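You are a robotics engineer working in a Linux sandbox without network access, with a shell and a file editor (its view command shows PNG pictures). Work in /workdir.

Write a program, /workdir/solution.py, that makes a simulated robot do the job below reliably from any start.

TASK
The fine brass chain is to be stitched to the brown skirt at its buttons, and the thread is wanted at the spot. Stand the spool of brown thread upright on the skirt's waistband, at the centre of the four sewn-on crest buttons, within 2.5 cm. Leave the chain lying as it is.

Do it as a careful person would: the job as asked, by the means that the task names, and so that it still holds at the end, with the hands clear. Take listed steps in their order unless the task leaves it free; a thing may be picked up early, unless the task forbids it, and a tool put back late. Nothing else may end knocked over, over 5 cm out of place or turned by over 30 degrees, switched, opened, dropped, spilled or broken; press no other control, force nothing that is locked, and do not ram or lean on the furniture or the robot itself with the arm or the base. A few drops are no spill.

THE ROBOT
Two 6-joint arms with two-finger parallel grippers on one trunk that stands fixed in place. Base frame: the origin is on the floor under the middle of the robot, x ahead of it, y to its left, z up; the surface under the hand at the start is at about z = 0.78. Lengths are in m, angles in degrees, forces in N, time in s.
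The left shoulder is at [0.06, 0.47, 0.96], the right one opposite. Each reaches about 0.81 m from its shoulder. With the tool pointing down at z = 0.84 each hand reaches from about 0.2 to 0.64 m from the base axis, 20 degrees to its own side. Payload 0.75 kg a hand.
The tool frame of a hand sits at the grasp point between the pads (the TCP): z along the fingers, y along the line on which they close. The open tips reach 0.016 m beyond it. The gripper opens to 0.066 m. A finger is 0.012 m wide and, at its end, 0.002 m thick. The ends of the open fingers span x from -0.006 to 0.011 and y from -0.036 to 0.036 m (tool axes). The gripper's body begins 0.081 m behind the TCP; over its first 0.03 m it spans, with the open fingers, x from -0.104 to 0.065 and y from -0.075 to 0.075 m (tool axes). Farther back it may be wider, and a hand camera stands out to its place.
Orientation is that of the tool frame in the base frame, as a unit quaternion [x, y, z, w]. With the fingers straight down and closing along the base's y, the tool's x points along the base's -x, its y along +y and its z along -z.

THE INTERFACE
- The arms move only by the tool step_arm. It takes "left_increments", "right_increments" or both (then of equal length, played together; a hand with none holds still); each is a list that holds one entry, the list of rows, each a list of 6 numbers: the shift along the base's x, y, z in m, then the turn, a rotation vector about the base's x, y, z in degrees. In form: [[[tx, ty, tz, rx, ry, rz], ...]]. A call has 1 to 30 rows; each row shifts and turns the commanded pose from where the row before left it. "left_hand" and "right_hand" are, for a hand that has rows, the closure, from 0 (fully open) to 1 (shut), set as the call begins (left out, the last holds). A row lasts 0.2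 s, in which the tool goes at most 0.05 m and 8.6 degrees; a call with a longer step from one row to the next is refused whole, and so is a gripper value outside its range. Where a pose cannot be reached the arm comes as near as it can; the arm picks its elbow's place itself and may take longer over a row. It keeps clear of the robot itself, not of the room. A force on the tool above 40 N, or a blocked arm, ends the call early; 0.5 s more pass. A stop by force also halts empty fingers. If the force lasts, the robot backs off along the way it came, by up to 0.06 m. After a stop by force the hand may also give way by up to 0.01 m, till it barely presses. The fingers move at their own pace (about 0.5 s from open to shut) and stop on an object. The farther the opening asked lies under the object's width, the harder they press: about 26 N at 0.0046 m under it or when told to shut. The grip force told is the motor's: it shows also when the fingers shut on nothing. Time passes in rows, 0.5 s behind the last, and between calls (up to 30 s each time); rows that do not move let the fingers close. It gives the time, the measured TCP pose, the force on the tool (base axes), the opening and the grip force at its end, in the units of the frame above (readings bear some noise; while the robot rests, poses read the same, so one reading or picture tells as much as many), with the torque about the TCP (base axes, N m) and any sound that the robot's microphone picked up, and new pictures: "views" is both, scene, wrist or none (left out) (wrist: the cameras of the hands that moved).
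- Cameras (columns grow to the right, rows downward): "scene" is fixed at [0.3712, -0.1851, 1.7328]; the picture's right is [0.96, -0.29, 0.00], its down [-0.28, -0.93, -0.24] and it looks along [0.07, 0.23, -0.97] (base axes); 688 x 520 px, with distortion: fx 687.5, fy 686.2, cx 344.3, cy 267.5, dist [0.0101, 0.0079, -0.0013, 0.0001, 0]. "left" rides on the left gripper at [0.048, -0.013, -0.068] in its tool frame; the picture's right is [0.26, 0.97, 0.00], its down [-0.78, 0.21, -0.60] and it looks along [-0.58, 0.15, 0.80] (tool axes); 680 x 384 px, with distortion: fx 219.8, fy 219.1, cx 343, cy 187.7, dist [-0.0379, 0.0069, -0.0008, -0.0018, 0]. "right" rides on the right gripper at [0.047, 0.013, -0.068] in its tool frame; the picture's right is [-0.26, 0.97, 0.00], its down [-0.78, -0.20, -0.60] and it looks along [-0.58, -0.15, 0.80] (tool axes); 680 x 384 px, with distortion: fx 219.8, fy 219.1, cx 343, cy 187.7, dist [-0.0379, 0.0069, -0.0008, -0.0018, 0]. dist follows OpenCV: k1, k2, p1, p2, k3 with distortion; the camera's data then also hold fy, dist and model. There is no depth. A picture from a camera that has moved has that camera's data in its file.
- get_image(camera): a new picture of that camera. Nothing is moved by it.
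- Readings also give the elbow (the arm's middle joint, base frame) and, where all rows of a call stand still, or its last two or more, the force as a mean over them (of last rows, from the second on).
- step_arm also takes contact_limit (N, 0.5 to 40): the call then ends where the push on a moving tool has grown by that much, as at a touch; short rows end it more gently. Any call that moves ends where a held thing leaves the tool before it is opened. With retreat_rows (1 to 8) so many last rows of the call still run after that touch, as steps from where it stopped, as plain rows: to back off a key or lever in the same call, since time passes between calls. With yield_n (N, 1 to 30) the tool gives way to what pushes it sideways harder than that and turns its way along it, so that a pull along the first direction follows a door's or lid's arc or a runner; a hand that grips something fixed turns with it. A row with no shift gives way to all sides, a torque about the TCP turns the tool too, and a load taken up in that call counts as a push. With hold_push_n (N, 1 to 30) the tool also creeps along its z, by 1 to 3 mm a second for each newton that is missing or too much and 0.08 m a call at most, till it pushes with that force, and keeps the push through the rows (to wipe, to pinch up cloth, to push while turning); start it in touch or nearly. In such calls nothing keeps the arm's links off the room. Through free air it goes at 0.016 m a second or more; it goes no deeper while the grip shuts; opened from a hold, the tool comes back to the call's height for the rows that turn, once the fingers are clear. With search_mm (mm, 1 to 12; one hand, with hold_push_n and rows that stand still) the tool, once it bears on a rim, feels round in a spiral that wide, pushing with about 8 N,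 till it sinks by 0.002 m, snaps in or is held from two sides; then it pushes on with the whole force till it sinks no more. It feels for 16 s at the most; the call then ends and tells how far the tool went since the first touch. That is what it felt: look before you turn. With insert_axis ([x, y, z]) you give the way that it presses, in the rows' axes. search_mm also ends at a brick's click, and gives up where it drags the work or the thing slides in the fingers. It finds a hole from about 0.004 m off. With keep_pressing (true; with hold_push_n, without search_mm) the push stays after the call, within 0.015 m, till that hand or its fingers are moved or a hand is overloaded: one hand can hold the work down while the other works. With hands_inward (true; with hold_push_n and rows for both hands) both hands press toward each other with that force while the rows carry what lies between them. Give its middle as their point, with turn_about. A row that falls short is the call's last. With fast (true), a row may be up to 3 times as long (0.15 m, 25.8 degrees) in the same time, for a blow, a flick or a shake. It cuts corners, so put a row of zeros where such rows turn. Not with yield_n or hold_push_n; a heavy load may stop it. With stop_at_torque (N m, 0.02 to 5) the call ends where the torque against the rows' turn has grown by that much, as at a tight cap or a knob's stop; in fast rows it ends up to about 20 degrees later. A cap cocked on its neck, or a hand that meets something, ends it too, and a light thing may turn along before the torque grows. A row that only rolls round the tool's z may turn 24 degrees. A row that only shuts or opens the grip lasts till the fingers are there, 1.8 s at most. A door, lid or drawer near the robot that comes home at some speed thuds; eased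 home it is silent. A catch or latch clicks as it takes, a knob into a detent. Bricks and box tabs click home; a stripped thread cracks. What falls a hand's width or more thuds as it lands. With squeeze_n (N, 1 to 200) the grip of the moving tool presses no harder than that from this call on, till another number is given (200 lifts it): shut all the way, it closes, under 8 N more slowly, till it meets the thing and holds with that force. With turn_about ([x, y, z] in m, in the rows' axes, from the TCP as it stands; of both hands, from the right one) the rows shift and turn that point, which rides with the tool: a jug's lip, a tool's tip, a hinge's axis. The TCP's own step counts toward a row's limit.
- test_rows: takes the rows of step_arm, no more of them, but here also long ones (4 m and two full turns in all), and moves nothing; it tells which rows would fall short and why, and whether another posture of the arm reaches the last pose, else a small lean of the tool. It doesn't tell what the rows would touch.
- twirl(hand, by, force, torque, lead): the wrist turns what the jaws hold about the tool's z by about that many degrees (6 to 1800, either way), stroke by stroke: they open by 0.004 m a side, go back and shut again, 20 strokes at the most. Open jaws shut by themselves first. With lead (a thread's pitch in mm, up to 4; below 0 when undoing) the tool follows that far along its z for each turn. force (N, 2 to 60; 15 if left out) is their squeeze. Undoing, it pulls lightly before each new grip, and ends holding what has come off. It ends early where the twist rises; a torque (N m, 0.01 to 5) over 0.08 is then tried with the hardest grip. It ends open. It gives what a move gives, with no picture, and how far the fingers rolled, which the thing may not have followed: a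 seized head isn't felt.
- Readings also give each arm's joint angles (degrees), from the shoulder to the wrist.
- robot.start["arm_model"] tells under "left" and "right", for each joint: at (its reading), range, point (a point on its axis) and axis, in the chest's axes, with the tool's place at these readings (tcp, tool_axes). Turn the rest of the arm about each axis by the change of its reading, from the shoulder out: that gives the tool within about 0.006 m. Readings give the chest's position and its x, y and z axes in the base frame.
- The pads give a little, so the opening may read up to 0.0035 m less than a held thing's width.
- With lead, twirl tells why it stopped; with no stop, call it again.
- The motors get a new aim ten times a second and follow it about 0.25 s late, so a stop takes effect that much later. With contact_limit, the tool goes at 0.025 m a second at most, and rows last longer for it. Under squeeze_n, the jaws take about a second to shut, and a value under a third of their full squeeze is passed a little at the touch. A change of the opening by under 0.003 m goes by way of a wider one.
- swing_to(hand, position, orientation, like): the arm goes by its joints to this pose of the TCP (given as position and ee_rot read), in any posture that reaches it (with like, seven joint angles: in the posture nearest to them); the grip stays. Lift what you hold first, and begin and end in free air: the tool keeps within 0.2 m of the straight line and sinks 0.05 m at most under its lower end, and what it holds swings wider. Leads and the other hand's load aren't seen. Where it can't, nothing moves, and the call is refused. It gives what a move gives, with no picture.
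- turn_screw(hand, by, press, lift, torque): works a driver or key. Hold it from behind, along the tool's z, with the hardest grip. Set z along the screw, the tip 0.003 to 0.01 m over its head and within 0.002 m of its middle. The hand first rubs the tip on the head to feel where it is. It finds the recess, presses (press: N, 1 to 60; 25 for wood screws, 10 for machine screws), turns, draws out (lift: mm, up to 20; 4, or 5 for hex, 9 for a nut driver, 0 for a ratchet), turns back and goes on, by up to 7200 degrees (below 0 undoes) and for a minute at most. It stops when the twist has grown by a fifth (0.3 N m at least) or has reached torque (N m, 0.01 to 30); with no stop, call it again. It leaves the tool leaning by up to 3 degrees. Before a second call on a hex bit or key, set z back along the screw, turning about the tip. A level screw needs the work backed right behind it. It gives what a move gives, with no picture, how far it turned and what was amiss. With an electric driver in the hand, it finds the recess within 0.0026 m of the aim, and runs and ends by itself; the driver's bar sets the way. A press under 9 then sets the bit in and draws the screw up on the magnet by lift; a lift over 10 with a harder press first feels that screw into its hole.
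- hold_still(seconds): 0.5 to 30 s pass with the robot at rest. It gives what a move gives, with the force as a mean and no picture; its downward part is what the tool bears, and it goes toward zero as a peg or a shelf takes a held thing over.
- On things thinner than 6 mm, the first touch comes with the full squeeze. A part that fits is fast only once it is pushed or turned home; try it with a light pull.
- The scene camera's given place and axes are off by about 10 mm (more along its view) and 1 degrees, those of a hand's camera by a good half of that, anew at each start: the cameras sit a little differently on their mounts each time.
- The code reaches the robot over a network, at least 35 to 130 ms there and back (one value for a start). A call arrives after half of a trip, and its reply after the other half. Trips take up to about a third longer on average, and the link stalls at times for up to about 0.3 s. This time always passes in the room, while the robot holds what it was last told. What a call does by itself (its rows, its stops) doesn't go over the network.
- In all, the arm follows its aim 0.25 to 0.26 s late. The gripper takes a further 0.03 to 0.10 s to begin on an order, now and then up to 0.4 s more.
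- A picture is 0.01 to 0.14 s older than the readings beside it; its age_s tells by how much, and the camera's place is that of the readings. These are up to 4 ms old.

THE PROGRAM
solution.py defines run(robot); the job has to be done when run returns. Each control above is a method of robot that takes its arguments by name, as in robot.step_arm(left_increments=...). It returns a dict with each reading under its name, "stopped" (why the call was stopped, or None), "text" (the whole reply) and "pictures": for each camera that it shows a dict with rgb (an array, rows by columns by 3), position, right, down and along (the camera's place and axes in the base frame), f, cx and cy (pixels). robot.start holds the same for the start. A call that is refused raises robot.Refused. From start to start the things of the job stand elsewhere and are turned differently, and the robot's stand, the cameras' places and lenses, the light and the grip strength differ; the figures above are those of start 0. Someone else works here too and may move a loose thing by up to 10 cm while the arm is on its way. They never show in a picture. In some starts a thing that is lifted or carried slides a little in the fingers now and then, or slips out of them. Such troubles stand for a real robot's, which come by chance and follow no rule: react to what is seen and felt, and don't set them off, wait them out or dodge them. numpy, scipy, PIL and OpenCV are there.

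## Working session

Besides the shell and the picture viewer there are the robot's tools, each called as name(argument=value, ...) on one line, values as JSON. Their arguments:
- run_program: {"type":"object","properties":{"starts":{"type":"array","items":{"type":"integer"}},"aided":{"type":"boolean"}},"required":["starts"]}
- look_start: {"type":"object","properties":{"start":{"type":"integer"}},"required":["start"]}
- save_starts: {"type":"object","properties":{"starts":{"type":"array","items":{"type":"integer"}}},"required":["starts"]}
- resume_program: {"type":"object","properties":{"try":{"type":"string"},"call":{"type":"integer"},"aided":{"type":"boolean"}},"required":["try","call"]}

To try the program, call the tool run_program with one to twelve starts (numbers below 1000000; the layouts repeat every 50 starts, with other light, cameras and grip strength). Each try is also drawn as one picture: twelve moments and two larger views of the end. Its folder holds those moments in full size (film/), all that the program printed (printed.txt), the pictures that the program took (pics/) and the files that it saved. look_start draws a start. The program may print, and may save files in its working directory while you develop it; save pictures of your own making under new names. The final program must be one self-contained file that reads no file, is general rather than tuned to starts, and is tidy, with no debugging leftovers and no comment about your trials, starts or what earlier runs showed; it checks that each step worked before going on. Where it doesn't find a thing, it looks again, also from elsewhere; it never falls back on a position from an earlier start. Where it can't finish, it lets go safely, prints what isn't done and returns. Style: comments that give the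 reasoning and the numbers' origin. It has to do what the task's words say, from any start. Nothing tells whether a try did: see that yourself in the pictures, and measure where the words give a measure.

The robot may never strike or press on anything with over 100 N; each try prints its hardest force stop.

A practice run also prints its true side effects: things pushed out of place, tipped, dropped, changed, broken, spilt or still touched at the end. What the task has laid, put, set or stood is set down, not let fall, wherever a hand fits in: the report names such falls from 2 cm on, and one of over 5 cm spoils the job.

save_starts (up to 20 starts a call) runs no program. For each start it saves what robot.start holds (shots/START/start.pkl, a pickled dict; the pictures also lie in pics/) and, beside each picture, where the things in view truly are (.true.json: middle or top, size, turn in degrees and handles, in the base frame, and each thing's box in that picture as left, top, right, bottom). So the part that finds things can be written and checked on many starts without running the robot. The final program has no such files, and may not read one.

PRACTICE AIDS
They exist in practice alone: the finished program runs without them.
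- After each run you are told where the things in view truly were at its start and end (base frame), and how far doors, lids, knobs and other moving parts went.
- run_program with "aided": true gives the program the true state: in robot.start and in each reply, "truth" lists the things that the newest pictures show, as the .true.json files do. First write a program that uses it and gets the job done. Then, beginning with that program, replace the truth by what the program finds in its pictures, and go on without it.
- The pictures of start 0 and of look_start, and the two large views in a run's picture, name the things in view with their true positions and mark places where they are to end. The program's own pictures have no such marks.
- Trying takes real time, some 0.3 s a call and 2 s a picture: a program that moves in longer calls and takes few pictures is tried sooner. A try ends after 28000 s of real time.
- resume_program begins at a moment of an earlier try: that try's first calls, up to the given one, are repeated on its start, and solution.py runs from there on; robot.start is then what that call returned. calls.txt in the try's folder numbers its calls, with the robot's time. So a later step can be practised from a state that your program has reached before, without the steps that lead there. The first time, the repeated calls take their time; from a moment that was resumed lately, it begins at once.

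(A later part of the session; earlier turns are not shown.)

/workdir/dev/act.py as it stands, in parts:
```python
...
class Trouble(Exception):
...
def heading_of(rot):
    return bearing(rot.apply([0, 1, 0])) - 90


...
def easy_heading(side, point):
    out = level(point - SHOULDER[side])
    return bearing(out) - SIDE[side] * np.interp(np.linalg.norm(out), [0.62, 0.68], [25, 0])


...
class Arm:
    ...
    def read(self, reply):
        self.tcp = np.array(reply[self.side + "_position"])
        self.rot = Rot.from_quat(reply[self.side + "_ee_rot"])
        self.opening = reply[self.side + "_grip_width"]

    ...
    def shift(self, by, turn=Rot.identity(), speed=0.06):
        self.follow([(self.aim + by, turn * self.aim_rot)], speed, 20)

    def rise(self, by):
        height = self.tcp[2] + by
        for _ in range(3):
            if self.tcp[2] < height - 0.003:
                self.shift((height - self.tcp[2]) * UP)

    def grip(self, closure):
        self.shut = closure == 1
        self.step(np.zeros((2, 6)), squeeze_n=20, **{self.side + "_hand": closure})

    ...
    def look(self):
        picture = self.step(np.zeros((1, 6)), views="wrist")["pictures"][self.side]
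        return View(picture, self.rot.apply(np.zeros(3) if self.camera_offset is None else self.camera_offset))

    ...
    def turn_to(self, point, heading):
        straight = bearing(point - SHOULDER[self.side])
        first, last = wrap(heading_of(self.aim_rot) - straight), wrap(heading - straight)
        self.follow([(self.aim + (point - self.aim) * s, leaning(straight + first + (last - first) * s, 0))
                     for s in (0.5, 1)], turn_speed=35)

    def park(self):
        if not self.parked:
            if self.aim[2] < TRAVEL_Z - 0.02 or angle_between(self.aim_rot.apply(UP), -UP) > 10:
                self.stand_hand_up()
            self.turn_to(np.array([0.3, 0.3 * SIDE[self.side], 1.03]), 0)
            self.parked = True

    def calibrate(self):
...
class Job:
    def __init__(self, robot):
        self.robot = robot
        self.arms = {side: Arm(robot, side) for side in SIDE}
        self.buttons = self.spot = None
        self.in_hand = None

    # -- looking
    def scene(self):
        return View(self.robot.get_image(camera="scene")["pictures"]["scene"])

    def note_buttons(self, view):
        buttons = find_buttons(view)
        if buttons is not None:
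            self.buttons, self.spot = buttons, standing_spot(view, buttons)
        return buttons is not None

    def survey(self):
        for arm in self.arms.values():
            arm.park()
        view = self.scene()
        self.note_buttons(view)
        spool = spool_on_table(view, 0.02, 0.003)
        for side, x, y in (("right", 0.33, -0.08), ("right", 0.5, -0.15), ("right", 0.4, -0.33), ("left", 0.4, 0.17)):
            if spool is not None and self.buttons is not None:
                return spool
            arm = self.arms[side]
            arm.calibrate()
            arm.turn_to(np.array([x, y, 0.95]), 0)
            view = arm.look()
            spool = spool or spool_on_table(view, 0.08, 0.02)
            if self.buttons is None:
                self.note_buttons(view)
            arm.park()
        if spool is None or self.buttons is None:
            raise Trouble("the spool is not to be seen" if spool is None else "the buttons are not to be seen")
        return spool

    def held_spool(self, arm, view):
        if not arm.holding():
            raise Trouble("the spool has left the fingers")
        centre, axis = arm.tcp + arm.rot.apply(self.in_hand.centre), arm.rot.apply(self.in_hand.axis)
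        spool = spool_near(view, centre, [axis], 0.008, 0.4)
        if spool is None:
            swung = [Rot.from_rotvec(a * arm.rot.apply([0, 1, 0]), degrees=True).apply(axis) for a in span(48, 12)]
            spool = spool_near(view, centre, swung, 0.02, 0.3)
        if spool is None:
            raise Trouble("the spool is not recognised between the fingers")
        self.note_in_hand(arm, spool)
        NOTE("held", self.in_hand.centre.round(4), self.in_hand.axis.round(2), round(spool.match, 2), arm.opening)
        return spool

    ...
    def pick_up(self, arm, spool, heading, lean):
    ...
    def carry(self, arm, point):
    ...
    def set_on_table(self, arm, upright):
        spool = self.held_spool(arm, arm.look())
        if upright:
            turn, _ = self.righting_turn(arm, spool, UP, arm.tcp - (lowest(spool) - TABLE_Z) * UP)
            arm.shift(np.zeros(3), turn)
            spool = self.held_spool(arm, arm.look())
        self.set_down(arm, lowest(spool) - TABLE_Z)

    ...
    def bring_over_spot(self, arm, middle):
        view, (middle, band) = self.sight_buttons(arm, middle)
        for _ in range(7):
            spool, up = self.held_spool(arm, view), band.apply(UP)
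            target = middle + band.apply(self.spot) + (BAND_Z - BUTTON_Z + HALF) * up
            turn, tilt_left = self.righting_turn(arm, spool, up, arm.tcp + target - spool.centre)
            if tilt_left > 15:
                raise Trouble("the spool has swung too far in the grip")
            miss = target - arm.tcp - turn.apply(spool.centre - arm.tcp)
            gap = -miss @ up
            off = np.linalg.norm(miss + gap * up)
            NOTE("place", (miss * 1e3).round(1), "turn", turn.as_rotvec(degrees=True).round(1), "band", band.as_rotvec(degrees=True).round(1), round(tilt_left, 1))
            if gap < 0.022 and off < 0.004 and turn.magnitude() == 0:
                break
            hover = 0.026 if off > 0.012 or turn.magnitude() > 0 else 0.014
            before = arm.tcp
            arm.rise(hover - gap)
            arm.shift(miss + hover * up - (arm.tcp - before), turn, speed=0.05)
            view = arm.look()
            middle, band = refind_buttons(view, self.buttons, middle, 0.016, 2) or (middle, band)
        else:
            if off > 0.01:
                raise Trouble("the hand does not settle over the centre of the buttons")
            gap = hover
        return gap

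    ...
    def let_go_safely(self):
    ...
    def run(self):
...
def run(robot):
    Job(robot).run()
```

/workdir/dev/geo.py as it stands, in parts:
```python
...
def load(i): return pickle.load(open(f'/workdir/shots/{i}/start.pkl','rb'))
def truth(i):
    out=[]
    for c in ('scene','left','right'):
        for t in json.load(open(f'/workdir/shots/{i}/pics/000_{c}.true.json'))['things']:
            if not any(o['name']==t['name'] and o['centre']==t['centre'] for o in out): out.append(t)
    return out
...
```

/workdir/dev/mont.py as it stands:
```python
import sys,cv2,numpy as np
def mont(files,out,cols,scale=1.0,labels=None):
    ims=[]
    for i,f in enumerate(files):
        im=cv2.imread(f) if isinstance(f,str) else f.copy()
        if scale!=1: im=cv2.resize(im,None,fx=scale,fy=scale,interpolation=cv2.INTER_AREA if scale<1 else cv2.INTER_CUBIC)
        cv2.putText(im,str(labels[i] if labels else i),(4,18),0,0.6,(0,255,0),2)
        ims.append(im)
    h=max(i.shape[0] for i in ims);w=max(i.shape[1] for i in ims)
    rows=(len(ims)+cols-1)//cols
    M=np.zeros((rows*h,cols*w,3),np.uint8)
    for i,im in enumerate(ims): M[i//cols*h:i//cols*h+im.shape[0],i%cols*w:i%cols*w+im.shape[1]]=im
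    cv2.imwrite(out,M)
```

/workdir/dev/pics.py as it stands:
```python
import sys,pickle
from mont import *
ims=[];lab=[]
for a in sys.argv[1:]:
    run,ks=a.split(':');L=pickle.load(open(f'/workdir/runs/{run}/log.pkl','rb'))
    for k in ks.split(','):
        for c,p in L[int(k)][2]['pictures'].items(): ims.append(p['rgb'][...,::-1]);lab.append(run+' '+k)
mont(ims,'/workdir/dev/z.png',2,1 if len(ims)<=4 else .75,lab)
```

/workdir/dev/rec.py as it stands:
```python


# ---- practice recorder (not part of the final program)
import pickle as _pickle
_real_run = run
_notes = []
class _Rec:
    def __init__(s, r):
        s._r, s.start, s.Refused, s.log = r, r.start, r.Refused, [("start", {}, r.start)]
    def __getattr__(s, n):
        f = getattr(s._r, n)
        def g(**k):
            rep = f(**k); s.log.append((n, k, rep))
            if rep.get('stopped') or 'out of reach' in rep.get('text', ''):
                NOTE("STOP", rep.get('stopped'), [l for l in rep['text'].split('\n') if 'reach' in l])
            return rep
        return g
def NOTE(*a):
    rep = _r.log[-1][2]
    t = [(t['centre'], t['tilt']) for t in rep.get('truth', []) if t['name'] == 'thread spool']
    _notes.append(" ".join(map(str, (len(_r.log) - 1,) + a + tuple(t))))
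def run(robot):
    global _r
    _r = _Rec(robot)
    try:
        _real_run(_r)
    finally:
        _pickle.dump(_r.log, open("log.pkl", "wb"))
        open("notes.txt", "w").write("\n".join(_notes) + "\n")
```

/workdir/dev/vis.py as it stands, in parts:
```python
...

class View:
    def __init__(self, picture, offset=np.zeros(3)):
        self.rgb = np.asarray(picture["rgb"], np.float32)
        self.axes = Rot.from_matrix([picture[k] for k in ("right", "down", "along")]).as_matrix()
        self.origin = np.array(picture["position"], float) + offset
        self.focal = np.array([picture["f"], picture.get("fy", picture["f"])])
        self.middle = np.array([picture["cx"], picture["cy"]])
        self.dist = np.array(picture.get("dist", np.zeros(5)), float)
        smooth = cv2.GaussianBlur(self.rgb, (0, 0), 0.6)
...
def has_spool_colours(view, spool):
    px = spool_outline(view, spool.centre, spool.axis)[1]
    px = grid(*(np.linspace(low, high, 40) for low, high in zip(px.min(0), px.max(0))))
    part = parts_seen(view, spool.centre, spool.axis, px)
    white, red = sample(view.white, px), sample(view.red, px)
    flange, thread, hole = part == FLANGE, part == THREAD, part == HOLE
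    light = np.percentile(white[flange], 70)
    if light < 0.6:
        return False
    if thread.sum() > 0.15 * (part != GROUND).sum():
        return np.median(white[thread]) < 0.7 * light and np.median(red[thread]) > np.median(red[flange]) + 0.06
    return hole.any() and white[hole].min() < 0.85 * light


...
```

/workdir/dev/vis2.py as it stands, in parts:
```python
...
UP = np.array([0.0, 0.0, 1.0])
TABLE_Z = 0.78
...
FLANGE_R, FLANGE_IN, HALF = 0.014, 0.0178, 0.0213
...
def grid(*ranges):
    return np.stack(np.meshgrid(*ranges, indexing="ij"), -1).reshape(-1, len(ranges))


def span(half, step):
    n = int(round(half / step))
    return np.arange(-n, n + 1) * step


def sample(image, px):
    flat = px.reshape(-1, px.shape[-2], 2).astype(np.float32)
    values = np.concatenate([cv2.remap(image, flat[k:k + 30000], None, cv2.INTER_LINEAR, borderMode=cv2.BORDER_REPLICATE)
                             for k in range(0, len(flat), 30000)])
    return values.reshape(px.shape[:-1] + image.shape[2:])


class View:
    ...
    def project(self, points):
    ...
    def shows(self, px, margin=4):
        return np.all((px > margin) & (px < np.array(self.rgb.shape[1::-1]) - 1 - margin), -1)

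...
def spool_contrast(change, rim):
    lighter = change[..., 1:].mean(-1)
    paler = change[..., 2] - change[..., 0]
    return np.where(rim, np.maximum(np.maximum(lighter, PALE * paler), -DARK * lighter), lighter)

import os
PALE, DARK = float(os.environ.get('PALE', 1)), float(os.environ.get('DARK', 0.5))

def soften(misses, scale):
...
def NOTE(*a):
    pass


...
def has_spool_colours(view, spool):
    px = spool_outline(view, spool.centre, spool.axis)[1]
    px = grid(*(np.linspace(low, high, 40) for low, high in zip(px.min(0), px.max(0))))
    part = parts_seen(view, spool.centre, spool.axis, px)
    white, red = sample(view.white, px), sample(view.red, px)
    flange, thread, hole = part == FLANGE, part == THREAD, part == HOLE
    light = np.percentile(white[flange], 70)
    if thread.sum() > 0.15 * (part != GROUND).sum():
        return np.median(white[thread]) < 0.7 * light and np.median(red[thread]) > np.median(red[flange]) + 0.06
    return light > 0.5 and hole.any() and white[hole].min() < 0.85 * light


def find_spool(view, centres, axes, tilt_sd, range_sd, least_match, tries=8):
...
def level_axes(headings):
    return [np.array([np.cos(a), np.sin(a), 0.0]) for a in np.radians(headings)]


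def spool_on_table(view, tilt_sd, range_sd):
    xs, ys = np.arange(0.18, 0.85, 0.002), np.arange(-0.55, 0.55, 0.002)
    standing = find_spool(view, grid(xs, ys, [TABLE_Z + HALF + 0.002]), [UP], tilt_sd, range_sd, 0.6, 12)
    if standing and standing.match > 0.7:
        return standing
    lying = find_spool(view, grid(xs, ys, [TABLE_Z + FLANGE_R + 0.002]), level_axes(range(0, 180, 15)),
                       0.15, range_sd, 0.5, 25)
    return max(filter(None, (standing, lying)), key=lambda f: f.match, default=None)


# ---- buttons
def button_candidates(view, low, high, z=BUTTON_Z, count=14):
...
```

```bash
cd /workdir/dev; cat > ts.py <<'E'
import pickle,sys,importlib,numpy as np,time,geo
from multiprocessing import Pool
V=importlib.import_module(sys.argv[1])
S=[e for e in pickle.load(open('set.pkl','rb')) if e['cam']=='scene']
seen=set();T=[]
for e in S:
    key=(e['run'],tuple(np.round(e['truth']['centre'],2)))
    if key not in seen and e['truth']['centre'][2]<0.815 and (len(sys.argv)<3 or e['run']>=sys.argv[2]): T.append(e);seen.add(key)
S=T
if len(sys.argv)<3:
  for i in range(30):
    t=[t for t in geo.truth(i) if t['name']=='thread spool']
    if t: S.append(dict(run=f'shot{i}',i=0,pic=geo.load(i)['pictures']['scene'],truth=t[0]))
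def f(e):
    v=V.View(e['pic']);t0=time.process_time()
    s=V.spool_on_table(v,0.02,0.003);dt=time.process_time()-t0
    # the same picture with the spool painted out
    p=dict(e['pic']);c=np.array(e['truth']['centre']) if s is None or np.linalg.norm(s.centre-e['truth']['centre'])>0.05 else s.centre
    m=np.zeros(p['rgb'].shape[:2],np.uint8);V.cv2.circle(m,tuple(v.project(c).astype(int).tolist()),24,255,-1)
    p['rgb']=V.cv2.inpaint(np.ascontiguousarray(p['rgb']),m,3,V.cv2.INPAINT_TELEA)
    return s,dt,V.spool_on_table(V.View(p),0.02,0.003)
if __name__=='__main__':
    V.cv2.setNumThreads(1)
    with Pool(2) as p: R=p.map(f,S,1)
    for e,(s,dt,g) in zip(S,R):
        t=e['truth']
        a='--' if s is None else f"{s.match:.2f} err {np.linalg.norm((s.centre-t['centre'])[:2])*1e3:.0f} az {s.axis[2]:.1f}"
        print(e['run'],e['i'],t['centre'][:2],t['tilt'],'|',a,f'{dt:.1f}s','' if g is None else f'| FALSE {g.match:.2f} {g.centre.round(2)} {g.axis[2]:.1f}')
E
export OMP_NUM_THREADS=1; time python ts.py vis2
```

```text
005_start2 3 [0.338, -0.028] 0 | 0.79 err 25 az 1.0 1.2s | FALSE 0.53 [ 0.19 -0.2   0.8 ] 0.0
005_start2 38 [0.649, -0.11] 0 | 0.90 err 21 az 1.0 1.2s | FALSE 0.55 [0.73 0.06 0.8 ] -0.0
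005_start3 3 [0.339, 0.045] 0 | 0.80 err 33 az 1.0 1.1s | FALSE 0.59 [0.7  0.04 0.8 ] 0.0
005_start3 76 [0.647, -0.103] 0 | 0.83 err 32 az 1.0 1.1s | FALSE 0.55 [0.7  0.04 0.8 ] -0.0
005_start4 3 [0.452, -0.034] 0 | 0.85 err 8 az 1.0 1.0s 
005_start4 15 [0.361, -0.051] 0 | 0.88 err 9 az 1.0 1.0s 
005_start4 45 [0.698, -0.154] 0 | 0.93 err 11 az 1.0 1.0s 
005_start6 3 [0.311, -0.006] 0 | 0.79 err 10 az 1.0 1.0s | FALSE 0.58 [0.74 0.04 0.8 ] -0.0
005_start6 39 [0.642, -0.103] 1 | 1.00 err 8 az 1.0 1.0s | FALSE 0.62 [ 0.71 -0.01  0.8 ] 1.0
006_start11 3 [0.313, -0.041] 0 | 0.80 err 21 az 1.0 1.1s | FALSE 0.50 [ 0.73 -0.01  0.8 ] -0.0
006_start11 15 [0.301, -0.096] 0 | 0.78 err 20 az 1.0 1.0s | FALSE 0.51 [ 0.73 -0.01  0.8 ] -0.0
006_start11 86 [0.306, -0.094] 0 | 0.78 err 20 az 1.0 1.1s | FALSE 0.50 [ 0.73 -0.01  0.8 ] -0.0
006_start13 3 [0.37, -0.001] 0 | 0.78 err 10 az 1.0 1.1s | FALSE 0.68 [ 0.72 -0.08  0.8 ] 0.1
006_start13 42 [0.652, -0.154] 0 | 0.79 err 13 az 1.0 1.1s | FALSE 0.67 [ 0.7  -0.04  0.8 ] 0.1
006_start14 3 [0.369, -0.008] 0 | 0.79 err 15 az 1.0 1.1s | FALSE 0.63 [0.72 0.02 0.8 ] 0.1
006_start14 48 [0.648, -0.103] 0 | 0.89 err 11 az 1.0 1.1s | FALSE 0.62 [0.72 0.01 0.8 ] 0.1
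006_start15 3 [0.361, 0.031] 0 | 0.85 err 22 az 1.0 0.9s 
006_start15 40 [0.652, -0.107] 0 | 0.96 err 17 az 1.0 0.9s 
006_start3 3 [0.339, 0.045] 0 | 0.80 err 33 az 1.0 1.1s | FALSE 0.52 [0.7  0.04 0.8 ] -0.0
006_start3 40 [0.647, -0.102] 0 | 0.84 err 33 az 1.0 1.1s | FALSE 0.61 [ 0.67 -0.06  0.8 ] 1.0
006_start7 3 [0.392, 0.01] 0 | 0.80 err 8 az 1.0 1.1s | FALSE 0.55 [0.72 0.01 0.8 ] -0.1
006_start7 38 [0.648, -0.113] 1 | 0.93 err 9 az 1.0 1.0s | FALSE 0.52 [0.73 0.03 0.8 ] -0.0
006_start8 3 [0.409, -0.029] 0 | 0.83 err 14 az 1.0 0.9s 
006_start8 40 [0.65, -0.108] 0 | 0.95 err 11 az 1.0 0.9s | FALSE 0.54 [ 0.72 -0.22  0.8 ] 0.0
006_start9 3 [0.37, 0.086] 0 | 0.80 err 19 az 1.0 1.0s | FALSE 0.62 [ 0.75 -0.04  0.8 ] 0.0
006_start9 40 [0.648, -0.106] 0 | 0.74 err 13 az 1.0 1.0s | FALSE 0.64 [ 0.75 -0.04  0.8 ] 0.0
shot0 0 [0.42, 0.136] 0 | 0.94 err 30 az 1.0 1.0s | FALSE 0.54 [0.68 0.02 0.8 ] -0.1
shot1 0 [0.443, -0.079] 0 | 0.79 err 3 az 1.0 0.9s | FALSE 0.56 [ 0.76 -0.05  0.8 ] -0.1
shot2 0 [0.338, -0.028] 0 | 0.79 err 25 az 1.0 1.1s | FALSE 0.61 [0.71 0.02 0.8 ] 0.1
shot3 0 [0.339, 0.045] 0 | 0.79 err 33 az 1.0 1.0s | FALSE 0.52 [0.7  0.04 0.8 ] -0.0
shot4 0 [0.452, -0.034] 0 | 0.86 err 8 az 1.0 0.9s 
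shot5 0 [0.44, -0.025] 0 | 0.79 err 10 az 1.0 1.2s | FALSE 0.55 [0.74 0.02 0.8 ] 0.0
shot6 0 [0.311, -0.006] 0 | 0.80 err 10 az 1.0 1.0s | FALSE 0.65 [ 0.71 -0.01  0.8 ] 1.0
shot7 0 [0.392, 0.01] 0 | 0.81 err 8 az 1.0 1.0s | FALSE 0.56 [0.72 0.01 0.8 ] -0.0
shot8 0 [0.409, -0.029] 0 | 0.85 err 14 az 1.0 0.9s 
shot9 0 [0.37, 0.086] 0 | 0.80 err 19 az 1.0 1.1s | FALSE 0.62 [ 0.75 -0.04  0.8 ] -0.0
shot10 0 [0.302, -0.031] 0 | 0.74 err 21 az 1.0 1.0s | FALSE 0.59 [ 0.71 -0.06  0.8 ] 0.1
shot11 0 [0.313, -0.041] 0 | 0.80 err 21 az 1.0 1.1s | FALSE 0.67 [ 0.23 -0.08  0.8 ] 0.1
shot12 0 [0.394, 0.069] 0 | 0.74 err 16 az 1.0 0.9s | FALSE 0.62 [ 0.75 -0.07  0.8 ] -0.0
shot13 0 [0.37, -0.001] 0 | 0.78 err 10 az 1.0 1.0s | FALSE 0.66 [ 0.7  -0.04  0.8 ] 0.1
shot14 0 [0.369, -0.008] 0 | 0.79 err 15 az 1.0 1.1s | FALSE 0.63 [0.72 0.02 0.8 ] 0.1
shot15 0 [0.361, 0.031] 0 | 0.83 err 22 az 1.0 1.0s | FALSE 0.51 [ 0.72 -0.    0.8 ] 0.1
shot16 0 [0.329, 0.021] 0 | 1.00 err 19 az 1.0 1.0s 
shot17 0 [0.343, -0.039] 0 | 0.85 err 14 az 1.0 1.0s | FALSE 0.61 [ 0.69 -0.05  0.8 ] 1.0
shot18 0 [0.323, 0.019] 0 | 0.82 err 18 az 1.0 1.0s | FALSE 0.62 [ 0.73 -0.    0.8 ] -0.0
shot19 0 [0.411, 0.031] 0 | 0.80 err 13 az 1.0 0.8s 
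shot20 0 [0.333, -0.03] 0 | 0.89 err 4 az 1.0 1.0s 
shot21 0 [0.427, 0.052] 0 | 0.80 err 21 az 1.0 0.9s | FALSE 0.70 [0.69 0.02 0.8 ] 0.0
shot22 0 [0.34, 0.065] 0 | 0.78 err 12 az 1.0 0.9s 
shot23 0 [0.395, 0.002] 0 | 0.76 err 4 az 1.0 1.1s 
shot24 0 [0.405, 0.148] 0 | 0.78 err 11 az 1.0 1.1s | FALSE 0.52 [ 0.75 -0.07  0.8 ] -0.0
shot25 0 [0.395, 0.068] 0 | 0.81 err 15 az 1.0 0.9s 
shot26 0 [0.406, -0.037] 0 | 0.83 err 14 az 1.0 0.9s | FALSE 0.55 [ 0.73 -0.05  0.8 ] 0.0
shot27 0 [0.364, 0.068] 0 | 0.92 err 10 az 1.0 1.0s | FALSE 0.51 [ 0.71 -0.    0.8 ] -0.1
shot28 0 [0.404, -0.004] 0 | 0.79 err 17 az 1.0 1.1s | FALSE 0.59 [0.7  0.02 0.8 ] 0.1
shot29 0 [0.397, 0.038] 0 | 0.74 err 1 az 1.0 1.1s | FALSE 0.56 [ 0.73 -0.05  0.8 ] 0.1
real	5m53.197s
user	11m6.559s
sys	0m24.874s
```

```bash
cd /workdir/dev; python - <<'E'
s=open('vis2.py').read()
s=s.replace('''import os
PALE, DARK = float(os.environ.get('PALE', 1)), float(os.environ.get('DARK', 0.5))
''','').replace("PALE * paler), -DARK * lighter)","paler), -0.5 * lighter)")
s=s.replace('''    if thread.sum() > 0.15''','''    if light < (0.6 if np.linalg.norm(spool.centre - view.origin) > 0.25 else 0.25):
        return False
    if thread.sum() > 0.15''').replace("return light > 0.5 and hole.any()","return hole.any()")
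old=s[s.index("def spool_on_table"):s.index("# ---- buttons")]
new='''def table_places(step):
    return grid(np.arange(0.18, 0.85, step), np.arange(-0.55, 0.55, step), [TABLE_Z + 0.002])


def changed_places(view, earlier):
    change = np.linalg.norm(cv2.GaussianBlur(view.tones - earlier.tones, (0, 0), 2), axis=2)
    places = table_places(0.002)
    px = view.project(places + FLANGE_R * UP)
    return places[view.shows(px) & (sample(cv2.dilate(change, np.ones((9, 9))), px) > 0.12)]


def spool_on_table(view, places, tilt_sd, range_sd, least_match, lying_too=True):
    if not len(places):
        return None
    fits = [find_spool(view, places + HALF * UP, [UP], tilt_sd, range_sd, least_match, 12)]
    if lying_too:
        fits.append(find_spool(view, places + FLANGE_R * UP, level_axes(range(0, 180, 15)), 0.15, range_sd, least_match, 12))
    NOTE("table", len(places), [f and (f.centre.round(3), f.axis.round(2), round(f.match, 2)) for f in fits])
    return max(filter(None, fits), key=lambda f: f.match, default=None)


'''
s=s.replace(old,new)
open('vis.py','w').write(s)

s=open('act.py').read()
old=s[s.index("    def survey"):s.index("    def held_spool")]
new='''    def spool_in_scene(self, view):
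        if self.first is None:
            spool = spool_on_table(view, table_places(0.002), 0.02, 0.003, 0.66, False)
            self.first = spool and (view, spool)
            return spool
        earlier, at_first = self.first
        places = np.r_[changed_places(view, earlier), at_first.centre - HALF * UP + grid(span(0.004, 0.002), span(0.004, 0.002), [0])]
        return spool_on_table(view, places, 0.02, 0.003, 0.5)

    def survey(self):
        for arm in self.arms.values():
            arm.park()
        view = self.scene()
        self.note_buttons(view)
        spool = self.spool_in_scene(view)
        for side, x, y in (("right", 0.33, -0.08), ("right", 0.5, -0.15), ("right", 0.4, -0.33), ("left", 0.4, 0.17)):
            if spool is not None and self.buttons is not None:
                return spool
            arm = self.arms[side]
            arm.calibrate()
            arm.turn_to(np.array([x, y, 0.95]), 0)
            view = arm.look()
            places = table_places(0.003)
            places = places[np.linalg.norm(places - view.origin, axis=1) < 0.4]
            spool = spool or spool_on_table(view, places, 0.08, 0.02, 0.66)
            if self.buttons is None:
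                self.note_buttons(view)
            arm.park()
        if spool is None or self.buttons is None:
            raise Trouble("the spool is not to be seen" if spool is None else "the buttons are not to be seen")
        return spool

'''
s=s.replace(old,new).replace("        self.in_hand = None\n","        self.in_hand = self.first = None\n")
# hover: no separate rise with a lagging aim
s=s.replace('''            before = arm.tcp
            arm.rise(hover - gap)
            arm.shift(miss + hover * up - (arm.tcp - before), turn, speed=0.05)
''','''            before = arm.tcp
            if gap < hover - 0.012:
                arm.rise(hover - gap)
            move = miss + hover * up - (arm.tcp - before)
            if off > 0.012:
                move -= (arm.aim[2] - arm.tcp[2]) / 2 * UP
            arm.shift(move, turn, speed=0.05)
''')
open('act.py','w').write(s)
E
cat > mkscen.py <<'E'
import sys,geo
# start: (x, y, tilt axis heading relative to the hand's heading (0 roll, 90 pitch), tilt angle)
S=eval(sys.argv[1])
T={tuple([t for t in geo.truth(i%50) if t['name']=='thread spool'][0]['centre'][:2]):v for i,v in S.items()}
print(f'''

_SCEN = {T}
def _real_run(robot):
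    c = [t for t in robot.start["truth"] if t["name"] == "thread spool"][0]["centre"]
    x, y, h, a = _SCEN[min(_SCEN, key=lambda k: abs(k[0] - c[0]) + abs(k[1] - c[1]))]
    job = Job(robot); arm = job.arms["right"]
    for _ in range(3):
        try:
            job.let_go_safely()
            spool = job.survey()
            job.pick_up(arm, spool, easy_heading("right", spool.centre), 45)
            break
        except Trouble:
            pass
    job.carry(arm, np.array([x, y, 0]))
    h = np.radians(heading_of(arm.aim_rot) + h)
    if a:
        arm.shift(np.array([0, 0, 0.004]), Rot.from_rotvec(a * np.array([np.cos(h), np.sin(h), 0]), degrees=True))
        arm.grip(0.0)
    else:
        job.set_on_table(arm, True)
    NOTE("SCENARIO READY")
    job.run()
''')
E
cat vis.py act.py rec.py > ../solution.py; python mkscen.py "{16:(0.40,-0.05,90,40),17:(0.52,-0.08,0,35),18:(0.50,-0.10,90,40),19:(0.62,-0.12,0,30)}" >> ../solution.py; python -c "import ast;ast.parse(open('../solution.py').read())"
```

```text
(no output)
```

run_program(starts=[16,17,18,19], aided=true)

```text
start 16: the program crashed; ended at 25 s after 15 calls; force stops 0; side effects: none; picture: runs/007_start16/film.png
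truly, at the start (base frame, m): thread spool middle [0.329, 0.021, 0.801], turned -11.0 degrees; gathered skirt middle [0.742, -0.155, 0.786], its own corners [[0.598, -0.002, 0.789], [0.614, -0.311, 0.789], [0.997, -0.427, 0.783], [0.99, 0.106, 0.783]], 100% lying open; fine brass chain middle [0.668, -0.088, 0.788]; spare crest button middle [0.515, 0.21, 0.785], turned 40.0 degrees; spare crest button middle [0.53, 0.25, 0.785], turned -70.0 degrees; spare crest button middle [0.585, 0.26, 0.785], turned -150.0 degrees; sewn crest button middle [0.627, -0.205, 0.787], turned -93.0 degrees; white dish middle [0.54, 0.41, 0.79], turned -90.0 degrees; sewn crest button middle [0.62, -0.111, 0.786], turned -89.0 degrees; sewn crest button middle [0.661, -0.204, 0.786], turned -97.0 degrees; marking chalk middle [0.723, 0.233, 0.786], turned -70.0 degrees; sewn crest button middle [0.655, -0.109, 0.786], turned -58.0 degrees; chain-nose pliers middle [0.714, -0.036, 0.788], turned -103.0 degrees; chain-nose pliers grip middle [0.735, -0.039, 0.788], turned to 17.0 degrees (shut 17.0, open 0.0); chain-nose pliers grip middle [0.714, -0.271, 0.788], turned to 20.8 degrees (shut 21.0, open 0.0); chain-nose pliers middle [0.73, -0.255, 0.787], turned 135.0 degrees
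truly, at the end (base frame, m): thread spool middle [0.406, 0.024, 0.801], turned -14.0 degrees; gathered skirt middle [0.742, -0.155, 0.786], its own corners [[0.598, -0.002, 0.789], [0.614, -0.311, 0.789], [0.997, -0.427, 0.783], [0.99, 0.106, 0.783]], 100% lying open; fine brass chain middle [0.668, -0.088, 0.788]; spare crest button middle [0.515, 0.21, 0.785], turned 40.0 degrees; spare crest button middle [0.53, 0.25, 0.785], turned -70.0 degrees; white dish middle [0.54, 0.41, 0.79], turned -90.0 degrees; spare crest button middle [0.585, 0.26, 0.785], turned -150.0 degrees; sewn crest button middle [0.627, -0.205, 0.787], turned -93.0 degrees; sewn crest button middle [0.62, -0.111, 0.786], turned -89.0 degrees; sewn crest button middle [0.661, -0.204, 0.786], turned -97.0 degrees; large cog charm middle [0.585, -0.535, 0.783], turned -90.0 degrees
truly, parts that move: chain-nose pliers grip turns from 17 (shut) to 0 (open) degrees: 17 at the start, 17 to 17 on the way, 17 at the end; chain-nose pliers grip turns from 21 (shut) to 0 (open) degrees: 20.8 at the start, 20.8 to 20.8 on the way, 20.8 at the end; chain-nose pliers grip turns from 21 (shut) to 0 (open) degrees: 20.8 at the start, 20.8 to 20.8 on the way, 20.8 at the end; chain-nose pliers grip turns from 17 (shut) to 0 (open) degrees: 17 at the start, 17 to 17 on the way, 17 at the end
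Traceback (most recent call last):
  File "solution.py", line 851, in run
    _real_run(_r)
    ~~~~~~~~~^^^^
  File "solution.py", line 865, in _real_run
    spool = job.survey()
  File "solution.py", line 588, in survey
    spool = self.spool_in_scene(view)
  File "solution.py", line 580, in spool_in_scene
    places = np.r_[changed_places(view, earlier), at_first.centre - HALF * UP + grid(span(0.004, 0.002), span(0.004, 0.002), [0])]
                   ~~~~~~~~~~~~~~^^^^^^^^^^^^^^^
  File "solution.py", line 289, in changed_places
    return places[view.shows(px) & (sample(cv2.dilate(change, np.ones((9, 9))), px) > 0.12)]
                                    ~~~~~~^^^^^^^^^^^^^^^^^^^^^^^^^^^^^^^^^^^^^^^^^
  File "solution.py", line 35, in sample
    values = np.concatenate([cv2.remap(image, flat[k:k + 30000], None, cv2.INTER_LINEAR, borderMode=cv2.BORDER_REPLICATE)
                             ~~~~~~~~~^^^^^^^^^^^^^^^^^^^^^^^^^^^^^^^^^^^^^^^^^^^^^^^^^^^^^^^^^^^^^^^^^^^^^^^^^^^^^^^^^^^
cv2.error: OpenCV(4.12.0) /io/opencv/modules/imgproc/src/imgwarp.cpp:1713: error: (-215:Assertion failed) dst.cols < SHRT_MAX && dst.rows < SHRT_MAX && src.cols < SHRT_MAX && src.rows < SHRT_MAX in function 'remap'

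start 17: the program crashed; ended at 25 s after 15 calls; force stops 0; side effects: none; picture: runs/007_start17/film.png
truly, at the start (base frame, m): thread spool middle [0.343, -0.039, 0.801], turned 53.0 degrees; gathered skirt middle [0.742, -0.105, 0.786], its own corners [[0.598, 0.048, 0.789], [0.614, -0.262, 0.789], [0.997, -0.377, 0.783], [0.99, 0.156, 0.783]], 100% lying open; fine brass chain middle [0.668, -0.038, 0.788]; spare crest button middle [0.515, 0.26, 0.785], turned 40.0 degrees; spare crest button middle [0.53, 0.3, 0.785], turned -70.0 degrees; sewn crest button middle [0.62, -0.061, 0.786], turned -89.0 degrees; spare crest button middle [0.585, 0.31, 0.785], turned -150.0 degrees; sewn crest button middle [0.655, -0.059, 0.786], turned -58.0 degrees; sewn crest button middle [0.627, -0.155, 0.787], turned -93.0 degrees; chain-nose pliers middle [0.714, 0.014, 0.788], turned -103.0 degrees; sewn crest button middle [0.661, -0.154, 0.786], turned -97.0 degrees; chain-nose pliers grip middle [0.735, 0.011, 0.788], turned to 17.0 degrees (shut 17.0, open 0.0); large cog charm middle [0.585, -0.485, 0.783], turned -90.0 degrees
truly, at the end (base frame, m): thread spool middle [0.436, -0.007, 0.801], turned 55.0 degrees; gathered skirt middle [0.742, -0.105, 0.786], its own corners [[0.598, 0.048, 0.789], [0.614, -0.262, 0.789], [0.997, -0.377, 0.783], [0.99, 0.156, 0.783]], 100% lying open; fine brass chain middle [0.668, -0.038, 0.788]; spare crest button middle [0.515, 0.26, 0.785], turned 40.0 degrees; spare crest button middle [0.53, 0.3, 0.785], turned -70.0 degrees; spare crest button middle [0.585, 0.31, 0.785], turned -150.0 degrees; white dish middle [0.54, 0.46, 0.79], turned -90.0 degrees; large cog charm middle [0.585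, -0.485, 0.783], turned -90.0 degrees; sewn crest button middle [0.627, -0.155, 0.787], turned -93.0 degrees
truly, parts that move: chain-nose pliers grip turns from 17 (shut) to 0 (open) degrees: 17 at the start, 17 to 17 on the way, 17 at the end; chain-nose pliers grip turns from 21 (shut) to 0 (open) degrees: 20.8 at the start, 20.8 to 20.8 on the way, 20.8 at the end; chain-nose pliers grip turns from 21 (shut) to 0 (open) degrees: 20.8 at the start, 20.8 to 20.8 on the way, 20.8 at the end; chain-nose pliers grip turns from 17 (shut) to 0 (open) degrees: 17 at the start, 17 to 17 on the way, 17 at the end
Traceback (most recent call last):
  File "solution.py", line 851, in run
    _real_run(_r)
    ~~~~~~~~~^^^^
  File "solution.py", line 865, in _real_run
    spool = job.survey()
  File "solution.py", line 588, in survey
    spool = self.spool_in_scene(view)
  File "solution.py", line 580, in spool_in_scene
    places = np.r_[changed_places(view, earlier), at_first.centre - HALF * UP + grid(span(0.004, 0.002), span(0.004, 0.002), [0])]
                   ~~~~~~~~~~~~~~^^^^^^^^^^^^^^^
  File "solution.py", line 289, in changed_places
    return places[view.shows(px) & (sample(cv2.dilate(change, np.ones((9, 9))), px) > 0.12)]
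                                    ~~~~~~^^^^^^^^^^^^^^^^^^^^^^^^^^^^^^^^^^^^^^^^^
  File "solution.py", line 35, in sample
    values = np.concatenate([cv2.remap(image, flat[k:k + 30000], None, cv2.INTER_LINEAR, borderMode=cv2.BORDER_REPLICATE)
                             ~~~~~~~~~^^^^^^^^^^^^^^^^^^^^^^^^^^^^^^^^^^^^^^^^^^^^^^^^^^^^^^^^^^^^^^^^^^^^^^^^^^^^^^^^^^^
cv2.error: OpenCV(4.12.0) /io/opencv/modules/imgproc/src/imgwarp.cpp:1713: error: (-215:Assertion failed) dst.cols < SHRT_MAX && dst.rows < SHRT_MAX && src.cols < SHRT_MAX && src.rows < SHRT_MAX in function 'remap'

start 18: the program crashed; ended at 27 s after 15 calls; force stops 0; side effects: none; picture: runs/007_start18/film.png
truly, at the start (base frame, m): thread spool middle [0.323, 0.019, 0.801], turned 29.0 degrees; gathered skirt middle [0.742, -0.105, 0.786], its own corners [[0.598, 0.048, 0.789], [0.614, -0.262, 0.789], [0.997, -0.377, 0.783], [0.99, 0.156, 0.783]], 100% lying open; fine brass chain middle [0.668, -0.038, 0.788]; spare crest button middle [0.515, 0.26, 0.785], turned 40.0 degrees; spare crest button middle [0.53, 0.3, 0.785], turned -70.0 degrees; sewn crest button middle [0.627, -0.155, 0.787], turned -93.0 degrees; sewn crest button middle [0.62, -0.061, 0.786], turned -89.0 degrees; sewn crest button middle [0.661, -0.154, 0.786], turned -97.0 degrees; spare crest button middle [0.585, 0.31, 0.785], turned -150.0 degrees; sewn crest button middle [0.655, -0.059, 0.786], turned -58.0 degrees; chain-nose pliers grip middle [0.714, -0.222, 0.788], turned to 20.8 degrees (shut 21.0, open 0.0); chain-nose pliers middle [0.714, 0.014, 0.788], turned -103.0 degrees; chain-nose pliers middle [0.73, -0.205, 0.787], turned 135.0 degrees; chain-nose pliers grip middle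 [0.735, 0.011, 0.788], turned to 17.0 degrees (shut 17.0, open 0.0)
truly, at the end (base frame, m): thread spool middle [0.332, 0.095, 0.801], turned 26.0 degrees; gathered skirt middle [0.742, -0.105, 0.786], its own corners [[0.598, 0.048, 0.789], [0.614, -0.262, 0.789], [0.997, -0.377, 0.783], [0.99, 0.156, 0.783]], 100% lying open; fine brass chain middle [0.668, -0.038, 0.788]; spare crest button middle [0.515, 0.26, 0.785], turned 40.0 degrees; spare crest button middle [0.53, 0.3, 0.785], turned -70.0 degrees; spare crest button middle [0.585, 0.31, 0.785], turned -150.0 degrees; white dish middle [0.54, 0.46, 0.79], turned -90.0 degrees; large cog charm middle [0.585, -0.485, 0.783], turned -90.0 degrees; sewn crest button middle [0.627, -0.155, 0.787], turned -93.0 degrees
truly, parts that move: chain-nose pliers grip turns from 21 (shut) to 0 (open) degrees: 20.8 at the start, 20.8 to 20.8 on the way, 20.8 at the end; chain-nose pliers grip turns from 17 (shut) to 0 (open) degrees: 17 at the start, 17 to 17 on the way, 17 at the end; chain-nose pliers grip turns from 21 (shut) to 0 (open) degrees: 20.8 at the start, 20.8 to 20.8 on the way, 20.8 at the end; chain-nose pliers grip turns from 17 (shut) to 0 (open) degrees: 17 at the start, 17 to 17 on the way, 17 at the end
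Traceback (most recent call last):
  File "solution.py", line 851, in run
    _real_run(_r)
    ~~~~~~~~~^^^^
  File "solution.py", line 865, in _real_run
    spool = job.survey()
  File "solution.py", line 588, in survey
    spool = self.spool_in_scene(view)
  File "solution.py", line 580, in spool_in_scene
    places = np.r_[changed_places(view, earlier), at_first.centre - HALF * UP + grid(span(0.004, 0.002), span(0.004, 0.002), [0])]
                   ~~~~~~~~~~~~~~^^^^^^^^^^^^^^^
  File "solution.py", line 289, in changed_places
    return places[view.shows(px) & (sample(cv2.dilate(change, np.ones((9, 9))), px) > 0.12)]
                                    ~~~~~~^^^^^^^^^^^^^^^^^^^^^^^^^^^^^^^^^^^^^^^^^
  File "solution.py", line 35, in sample
    values = np.concatenate([cv2.remap(image, flat[k:k + 30000], None, cv2.INTER_LINEAR, borderMode=cv2.BORDER_REPLICATE)
                             ~~~~~~~~~^^^^^^^^^^^^^^^^^^^^^^^^^^^^^^^^^^^^^^^^^^^^^^^^^^^^^^^^^^^^^^^^^^^^^^^^^^^^^^^^^^^
cv2.error: OpenCV(4.12.0) /io/opencv/modules/imgproc/src/imgwarp.cpp:1713: error: (-215:Assertion failed) dst.cols < SHRT_MAX && dst.rows < SHRT_MAX && src.cols < SHRT_MAX && src.rows < SHRT_MAX in function 'remap'

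start 19: the program crashed; ended at 40 s after 26 calls; force stops 0; side effects: thread brown tipped; thread spool was let fall 3 cm into its place; picture: runs/007_start19/film.png
truly, at the start (base frame, m): thread spool middle [0.411, 0.031, 0.801], turned 147.0 degrees; gathered skirt middle [0.742, -0.105, 0.786], its own corners [[0.598, 0.048, 0.789], [0.614, -0.261, 0.789], [0.997, -0.377, 0.783], [0.99, 0.156, 0.783]], 100% lying open; fine brass chain middle [0.668, -0.038, 0.788]; sewn crest button middle [0.627, -0.155, 0.787], turned -93.0 degrees; spare crest button middle [0.515, 0.26, 0.785], turned 40.0 degrees; sewn crest button middle [0.62, -0.061, 0.786], turned -89.0 degrees; sewn crest button middle [0.661, -0.154, 0.786], turned -97.0 degrees; spare crest button middle [0.53, 0.3, 0.785], turned -70.0 degrees; sewn crest button middle [0.655, -0.059, 0.786], turned -58.0 degrees
truly, at the end (base frame, m): thread spool middle [0.594, -0.067, 0.798], turned 20.0 degrees; gathered skirt middle [0.742, -0.105, 0.786], its own corners [[0.598, 0.048, 0.789], [0.614, -0.261, 0.789], [0.997, -0.377, 0.783], [0.99, 0.156, 0.783]], 100% lying open; fine brass chain middle [0.668, -0.038, 0.788]; spare crest button middle [0.515, 0.26, 0.785], turned 40.0 degrees; spare crest button middle [0.53, 0.3, 0.785], turned -70.0 degrees; spare crest button middle [0.585, 0.31, 0.785], turned -150.0 degrees; white dish middle [0.54, 0.46, 0.79], turned -90.0 degrees; large cog charm middle [0.585, -0.485, 0.783], turned -90.0 degrees; sewn crest button middle [0.627, -0.155, 0.787], turned -93.0 degrees; small cog charm middle [0.61, -0.518, 0.783], turned -65.0 degrees
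truly, parts that move: chain-nose pliers grip turns from 21 (shut) to 0 (open) degrees: 20.8 at the start, 20.8 to 20.8 on the way, 20.8 at the end; chain-nose pliers grip turns from 17 (shut) to 0 (open) degrees: 17 at the start, 17 to 17 on the way, 17 at the end; chain-nose pliers grip turns from 21 (shut) to 0 (open) degrees: 20.8 at the start, 20.8 to 20.8 on the way, 20.8 at the end
Traceback (most recent call last):
  File "solution.py", line 851, in run
    _real_run(_r)
    ~~~~~~~~~^^^^
  File "solution.py", line 878, in _real_run
    job.run()
    ~~~~~~~^^
  File "solution.py", line 805, in run
    spool = self.survey()
  File "solution.py", line 588, in survey
    spool = self.spool_in_scene(view)
  File "solution.py", line 580, in spool_in_scene
    places = np.r_[changed_places(view, earlier), at_first.centre - HALF * UP + grid(span(0.004, 0.002), span(0.004, 0.002), [0])]
                   ~~~~~~~~~~~~~~^^^^^^^^^^^^^^^
  File "solution.py", line 289, in changed_places
    return places[view.shows(px) & (sample(cv2.dilate(change, np.ones((9, 9))), px) > 0.12)]
                                    ~~~~~~^^^^^^^^^^^^^^^^^^^^^^^^^^^^^^^^^^^^^^^^^
  File "solution.py", line 35, in sample
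    values = np.concatenate([cv2.remap(image, flat[k:k + 30000], None, cv2.INTER_LINEAR, borderMode=cv2.BORDER_REPLICATE)
                             ~~~~~~~~~^^^^^^^^^^^^^^^^^^^^^^^^^^^^^^^^^^^^^^^^^^^^^^^^^^^^^^^^^^^^^^^^^^^^^^^^^^^^^^^^^^^
cv2.error: OpenCV(4.12.0) /io/opencv/modules/imgproc/src/imgwarp.cpp:1713: error: (-215:Assertion failed) dst.cols < SHRT_MAX && dst.rows < SHRT_MAX && src.cols < SHRT_MAX && src.rows < SHRT_MAX in function 'remap'
```

```bash
cd /workdir/dev; python - <<'E'
s=open('vis.py').read()
old=s[s.index("    flat = px.reshape(-1, px.shape[-2], 2)"):s.index("class View")]
new='''    count = px[..., 0].size
    rows = np.resize(px.astype(np.float32), (count // 512 + 1, 512, 2))
    values = cv2.remap(image, rows, None, cv2.INTER_LINEAR, borderMode=cv2.BORDER_REPLICATE)
    return values.reshape((-1,) + image.shape[2:])[:count].reshape(px.shape[:-1] + image.shape[2:])


'''
s=s.replace(old,new);open('vis.py','w').write(s)
E
cat > tc.py <<'E'
import pickle,sys,numpy as np,time,vis as V
V.NOTE=lambda *a:print('   ',*a)
for run in sys.argv[1:]:
    L=pickle.load(open(f'/workdir/runs/{run}/log.pkl','rb'))
    sc=[(i,r) for i,(n,k,r) in enumerate(L) if n=='get_image' and k['camera']=='scene']
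    v0=V.View(sc[0][1]['pictures']['scene'])
    for i,r in sc[1:]:
        t=[(t['centre'],t['tilt'],t['yaw']) for t in r.get('truth',[]) if t['name']=='thread spool']
        if t and t[0][0][2]>0.82: continue
        v=V.View(r['pictures']['scene']);t0=time.process_time()
        print(run,i,t);V.spool_on_table(v,V.changed_places(v,v0),0.02,0.003,0.4);print('    %.1fs'%(time.process_time()-t0))
E
OMP_NUM_THREADS=1 python tc.py 007_start16 007_start17 007_start18 007_start19 006_start9; python pics.py 007_start19:26 007_start17:15
```

```text
007_start16 15 [([0.406, 0.024, 0.801], 0, -14.0)]
    table 4283 [(array([0.389, 0.033, 0.803]), array([ 0., -0.,  1.]), np.float64(1.0)), None]
    1.1s
007_start17 15 [([0.436, -0.007, 0.801], 0, 55.0)]
    table 4638 [(array([0.434, 0.005, 0.803]), array([ 0., -0.,  1.]), np.float64(0.73)), None]
    1.1s
007_start18 15 [([0.332, 0.095, 0.801], 0, 26.0)]
    table 7209 [(array([0.349, 0.089, 0.803]), array([ 0., -0.,  1.]), np.float64(0.76)), None]
    1.4s
007_start19 26 [([0.594, -0.067, 0.798], 90, 20.0)]
    table 3859 [None, (array([ 0.582, -0.076,  0.796]), array([-0.31,  0.95, -0.05]), np.float64(0.79))]
    1.1s
006_start9 40 [([0.648, -0.106, 0.805], 0, -26.0)]
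    table 3797 [(array([ 0.641, -0.095,  0.803]), array([ 0., -0.,  1.]), np.float64(0.74)), (array([ 0.724, -0.122,  0.796]), array([-0.04,  1.  ,  0.09]), np.float64(0.45))]
    1.1s
```

View /workdir/dev/z.png

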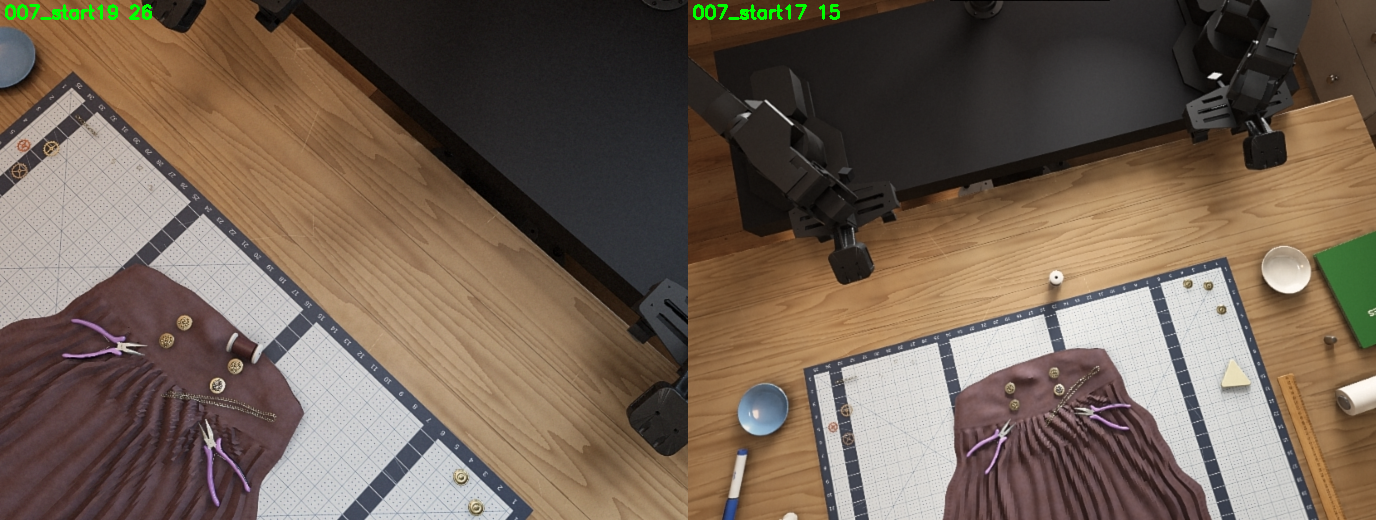

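```bash
cd /workdir/dev; cat vis.py act.py rec.py > ../solution.py; python mkscen.py "{16:(0.40,-0.05,90,40),17:(0.52,-0.08,0,35),18:(0.50,-0.10,90,40),19:(0.62,-0.12,0,30)}" >> ../solution.py; python -c "import ast;ast.parse(open('../solution.py').read())"
```

```text
(no output)
```

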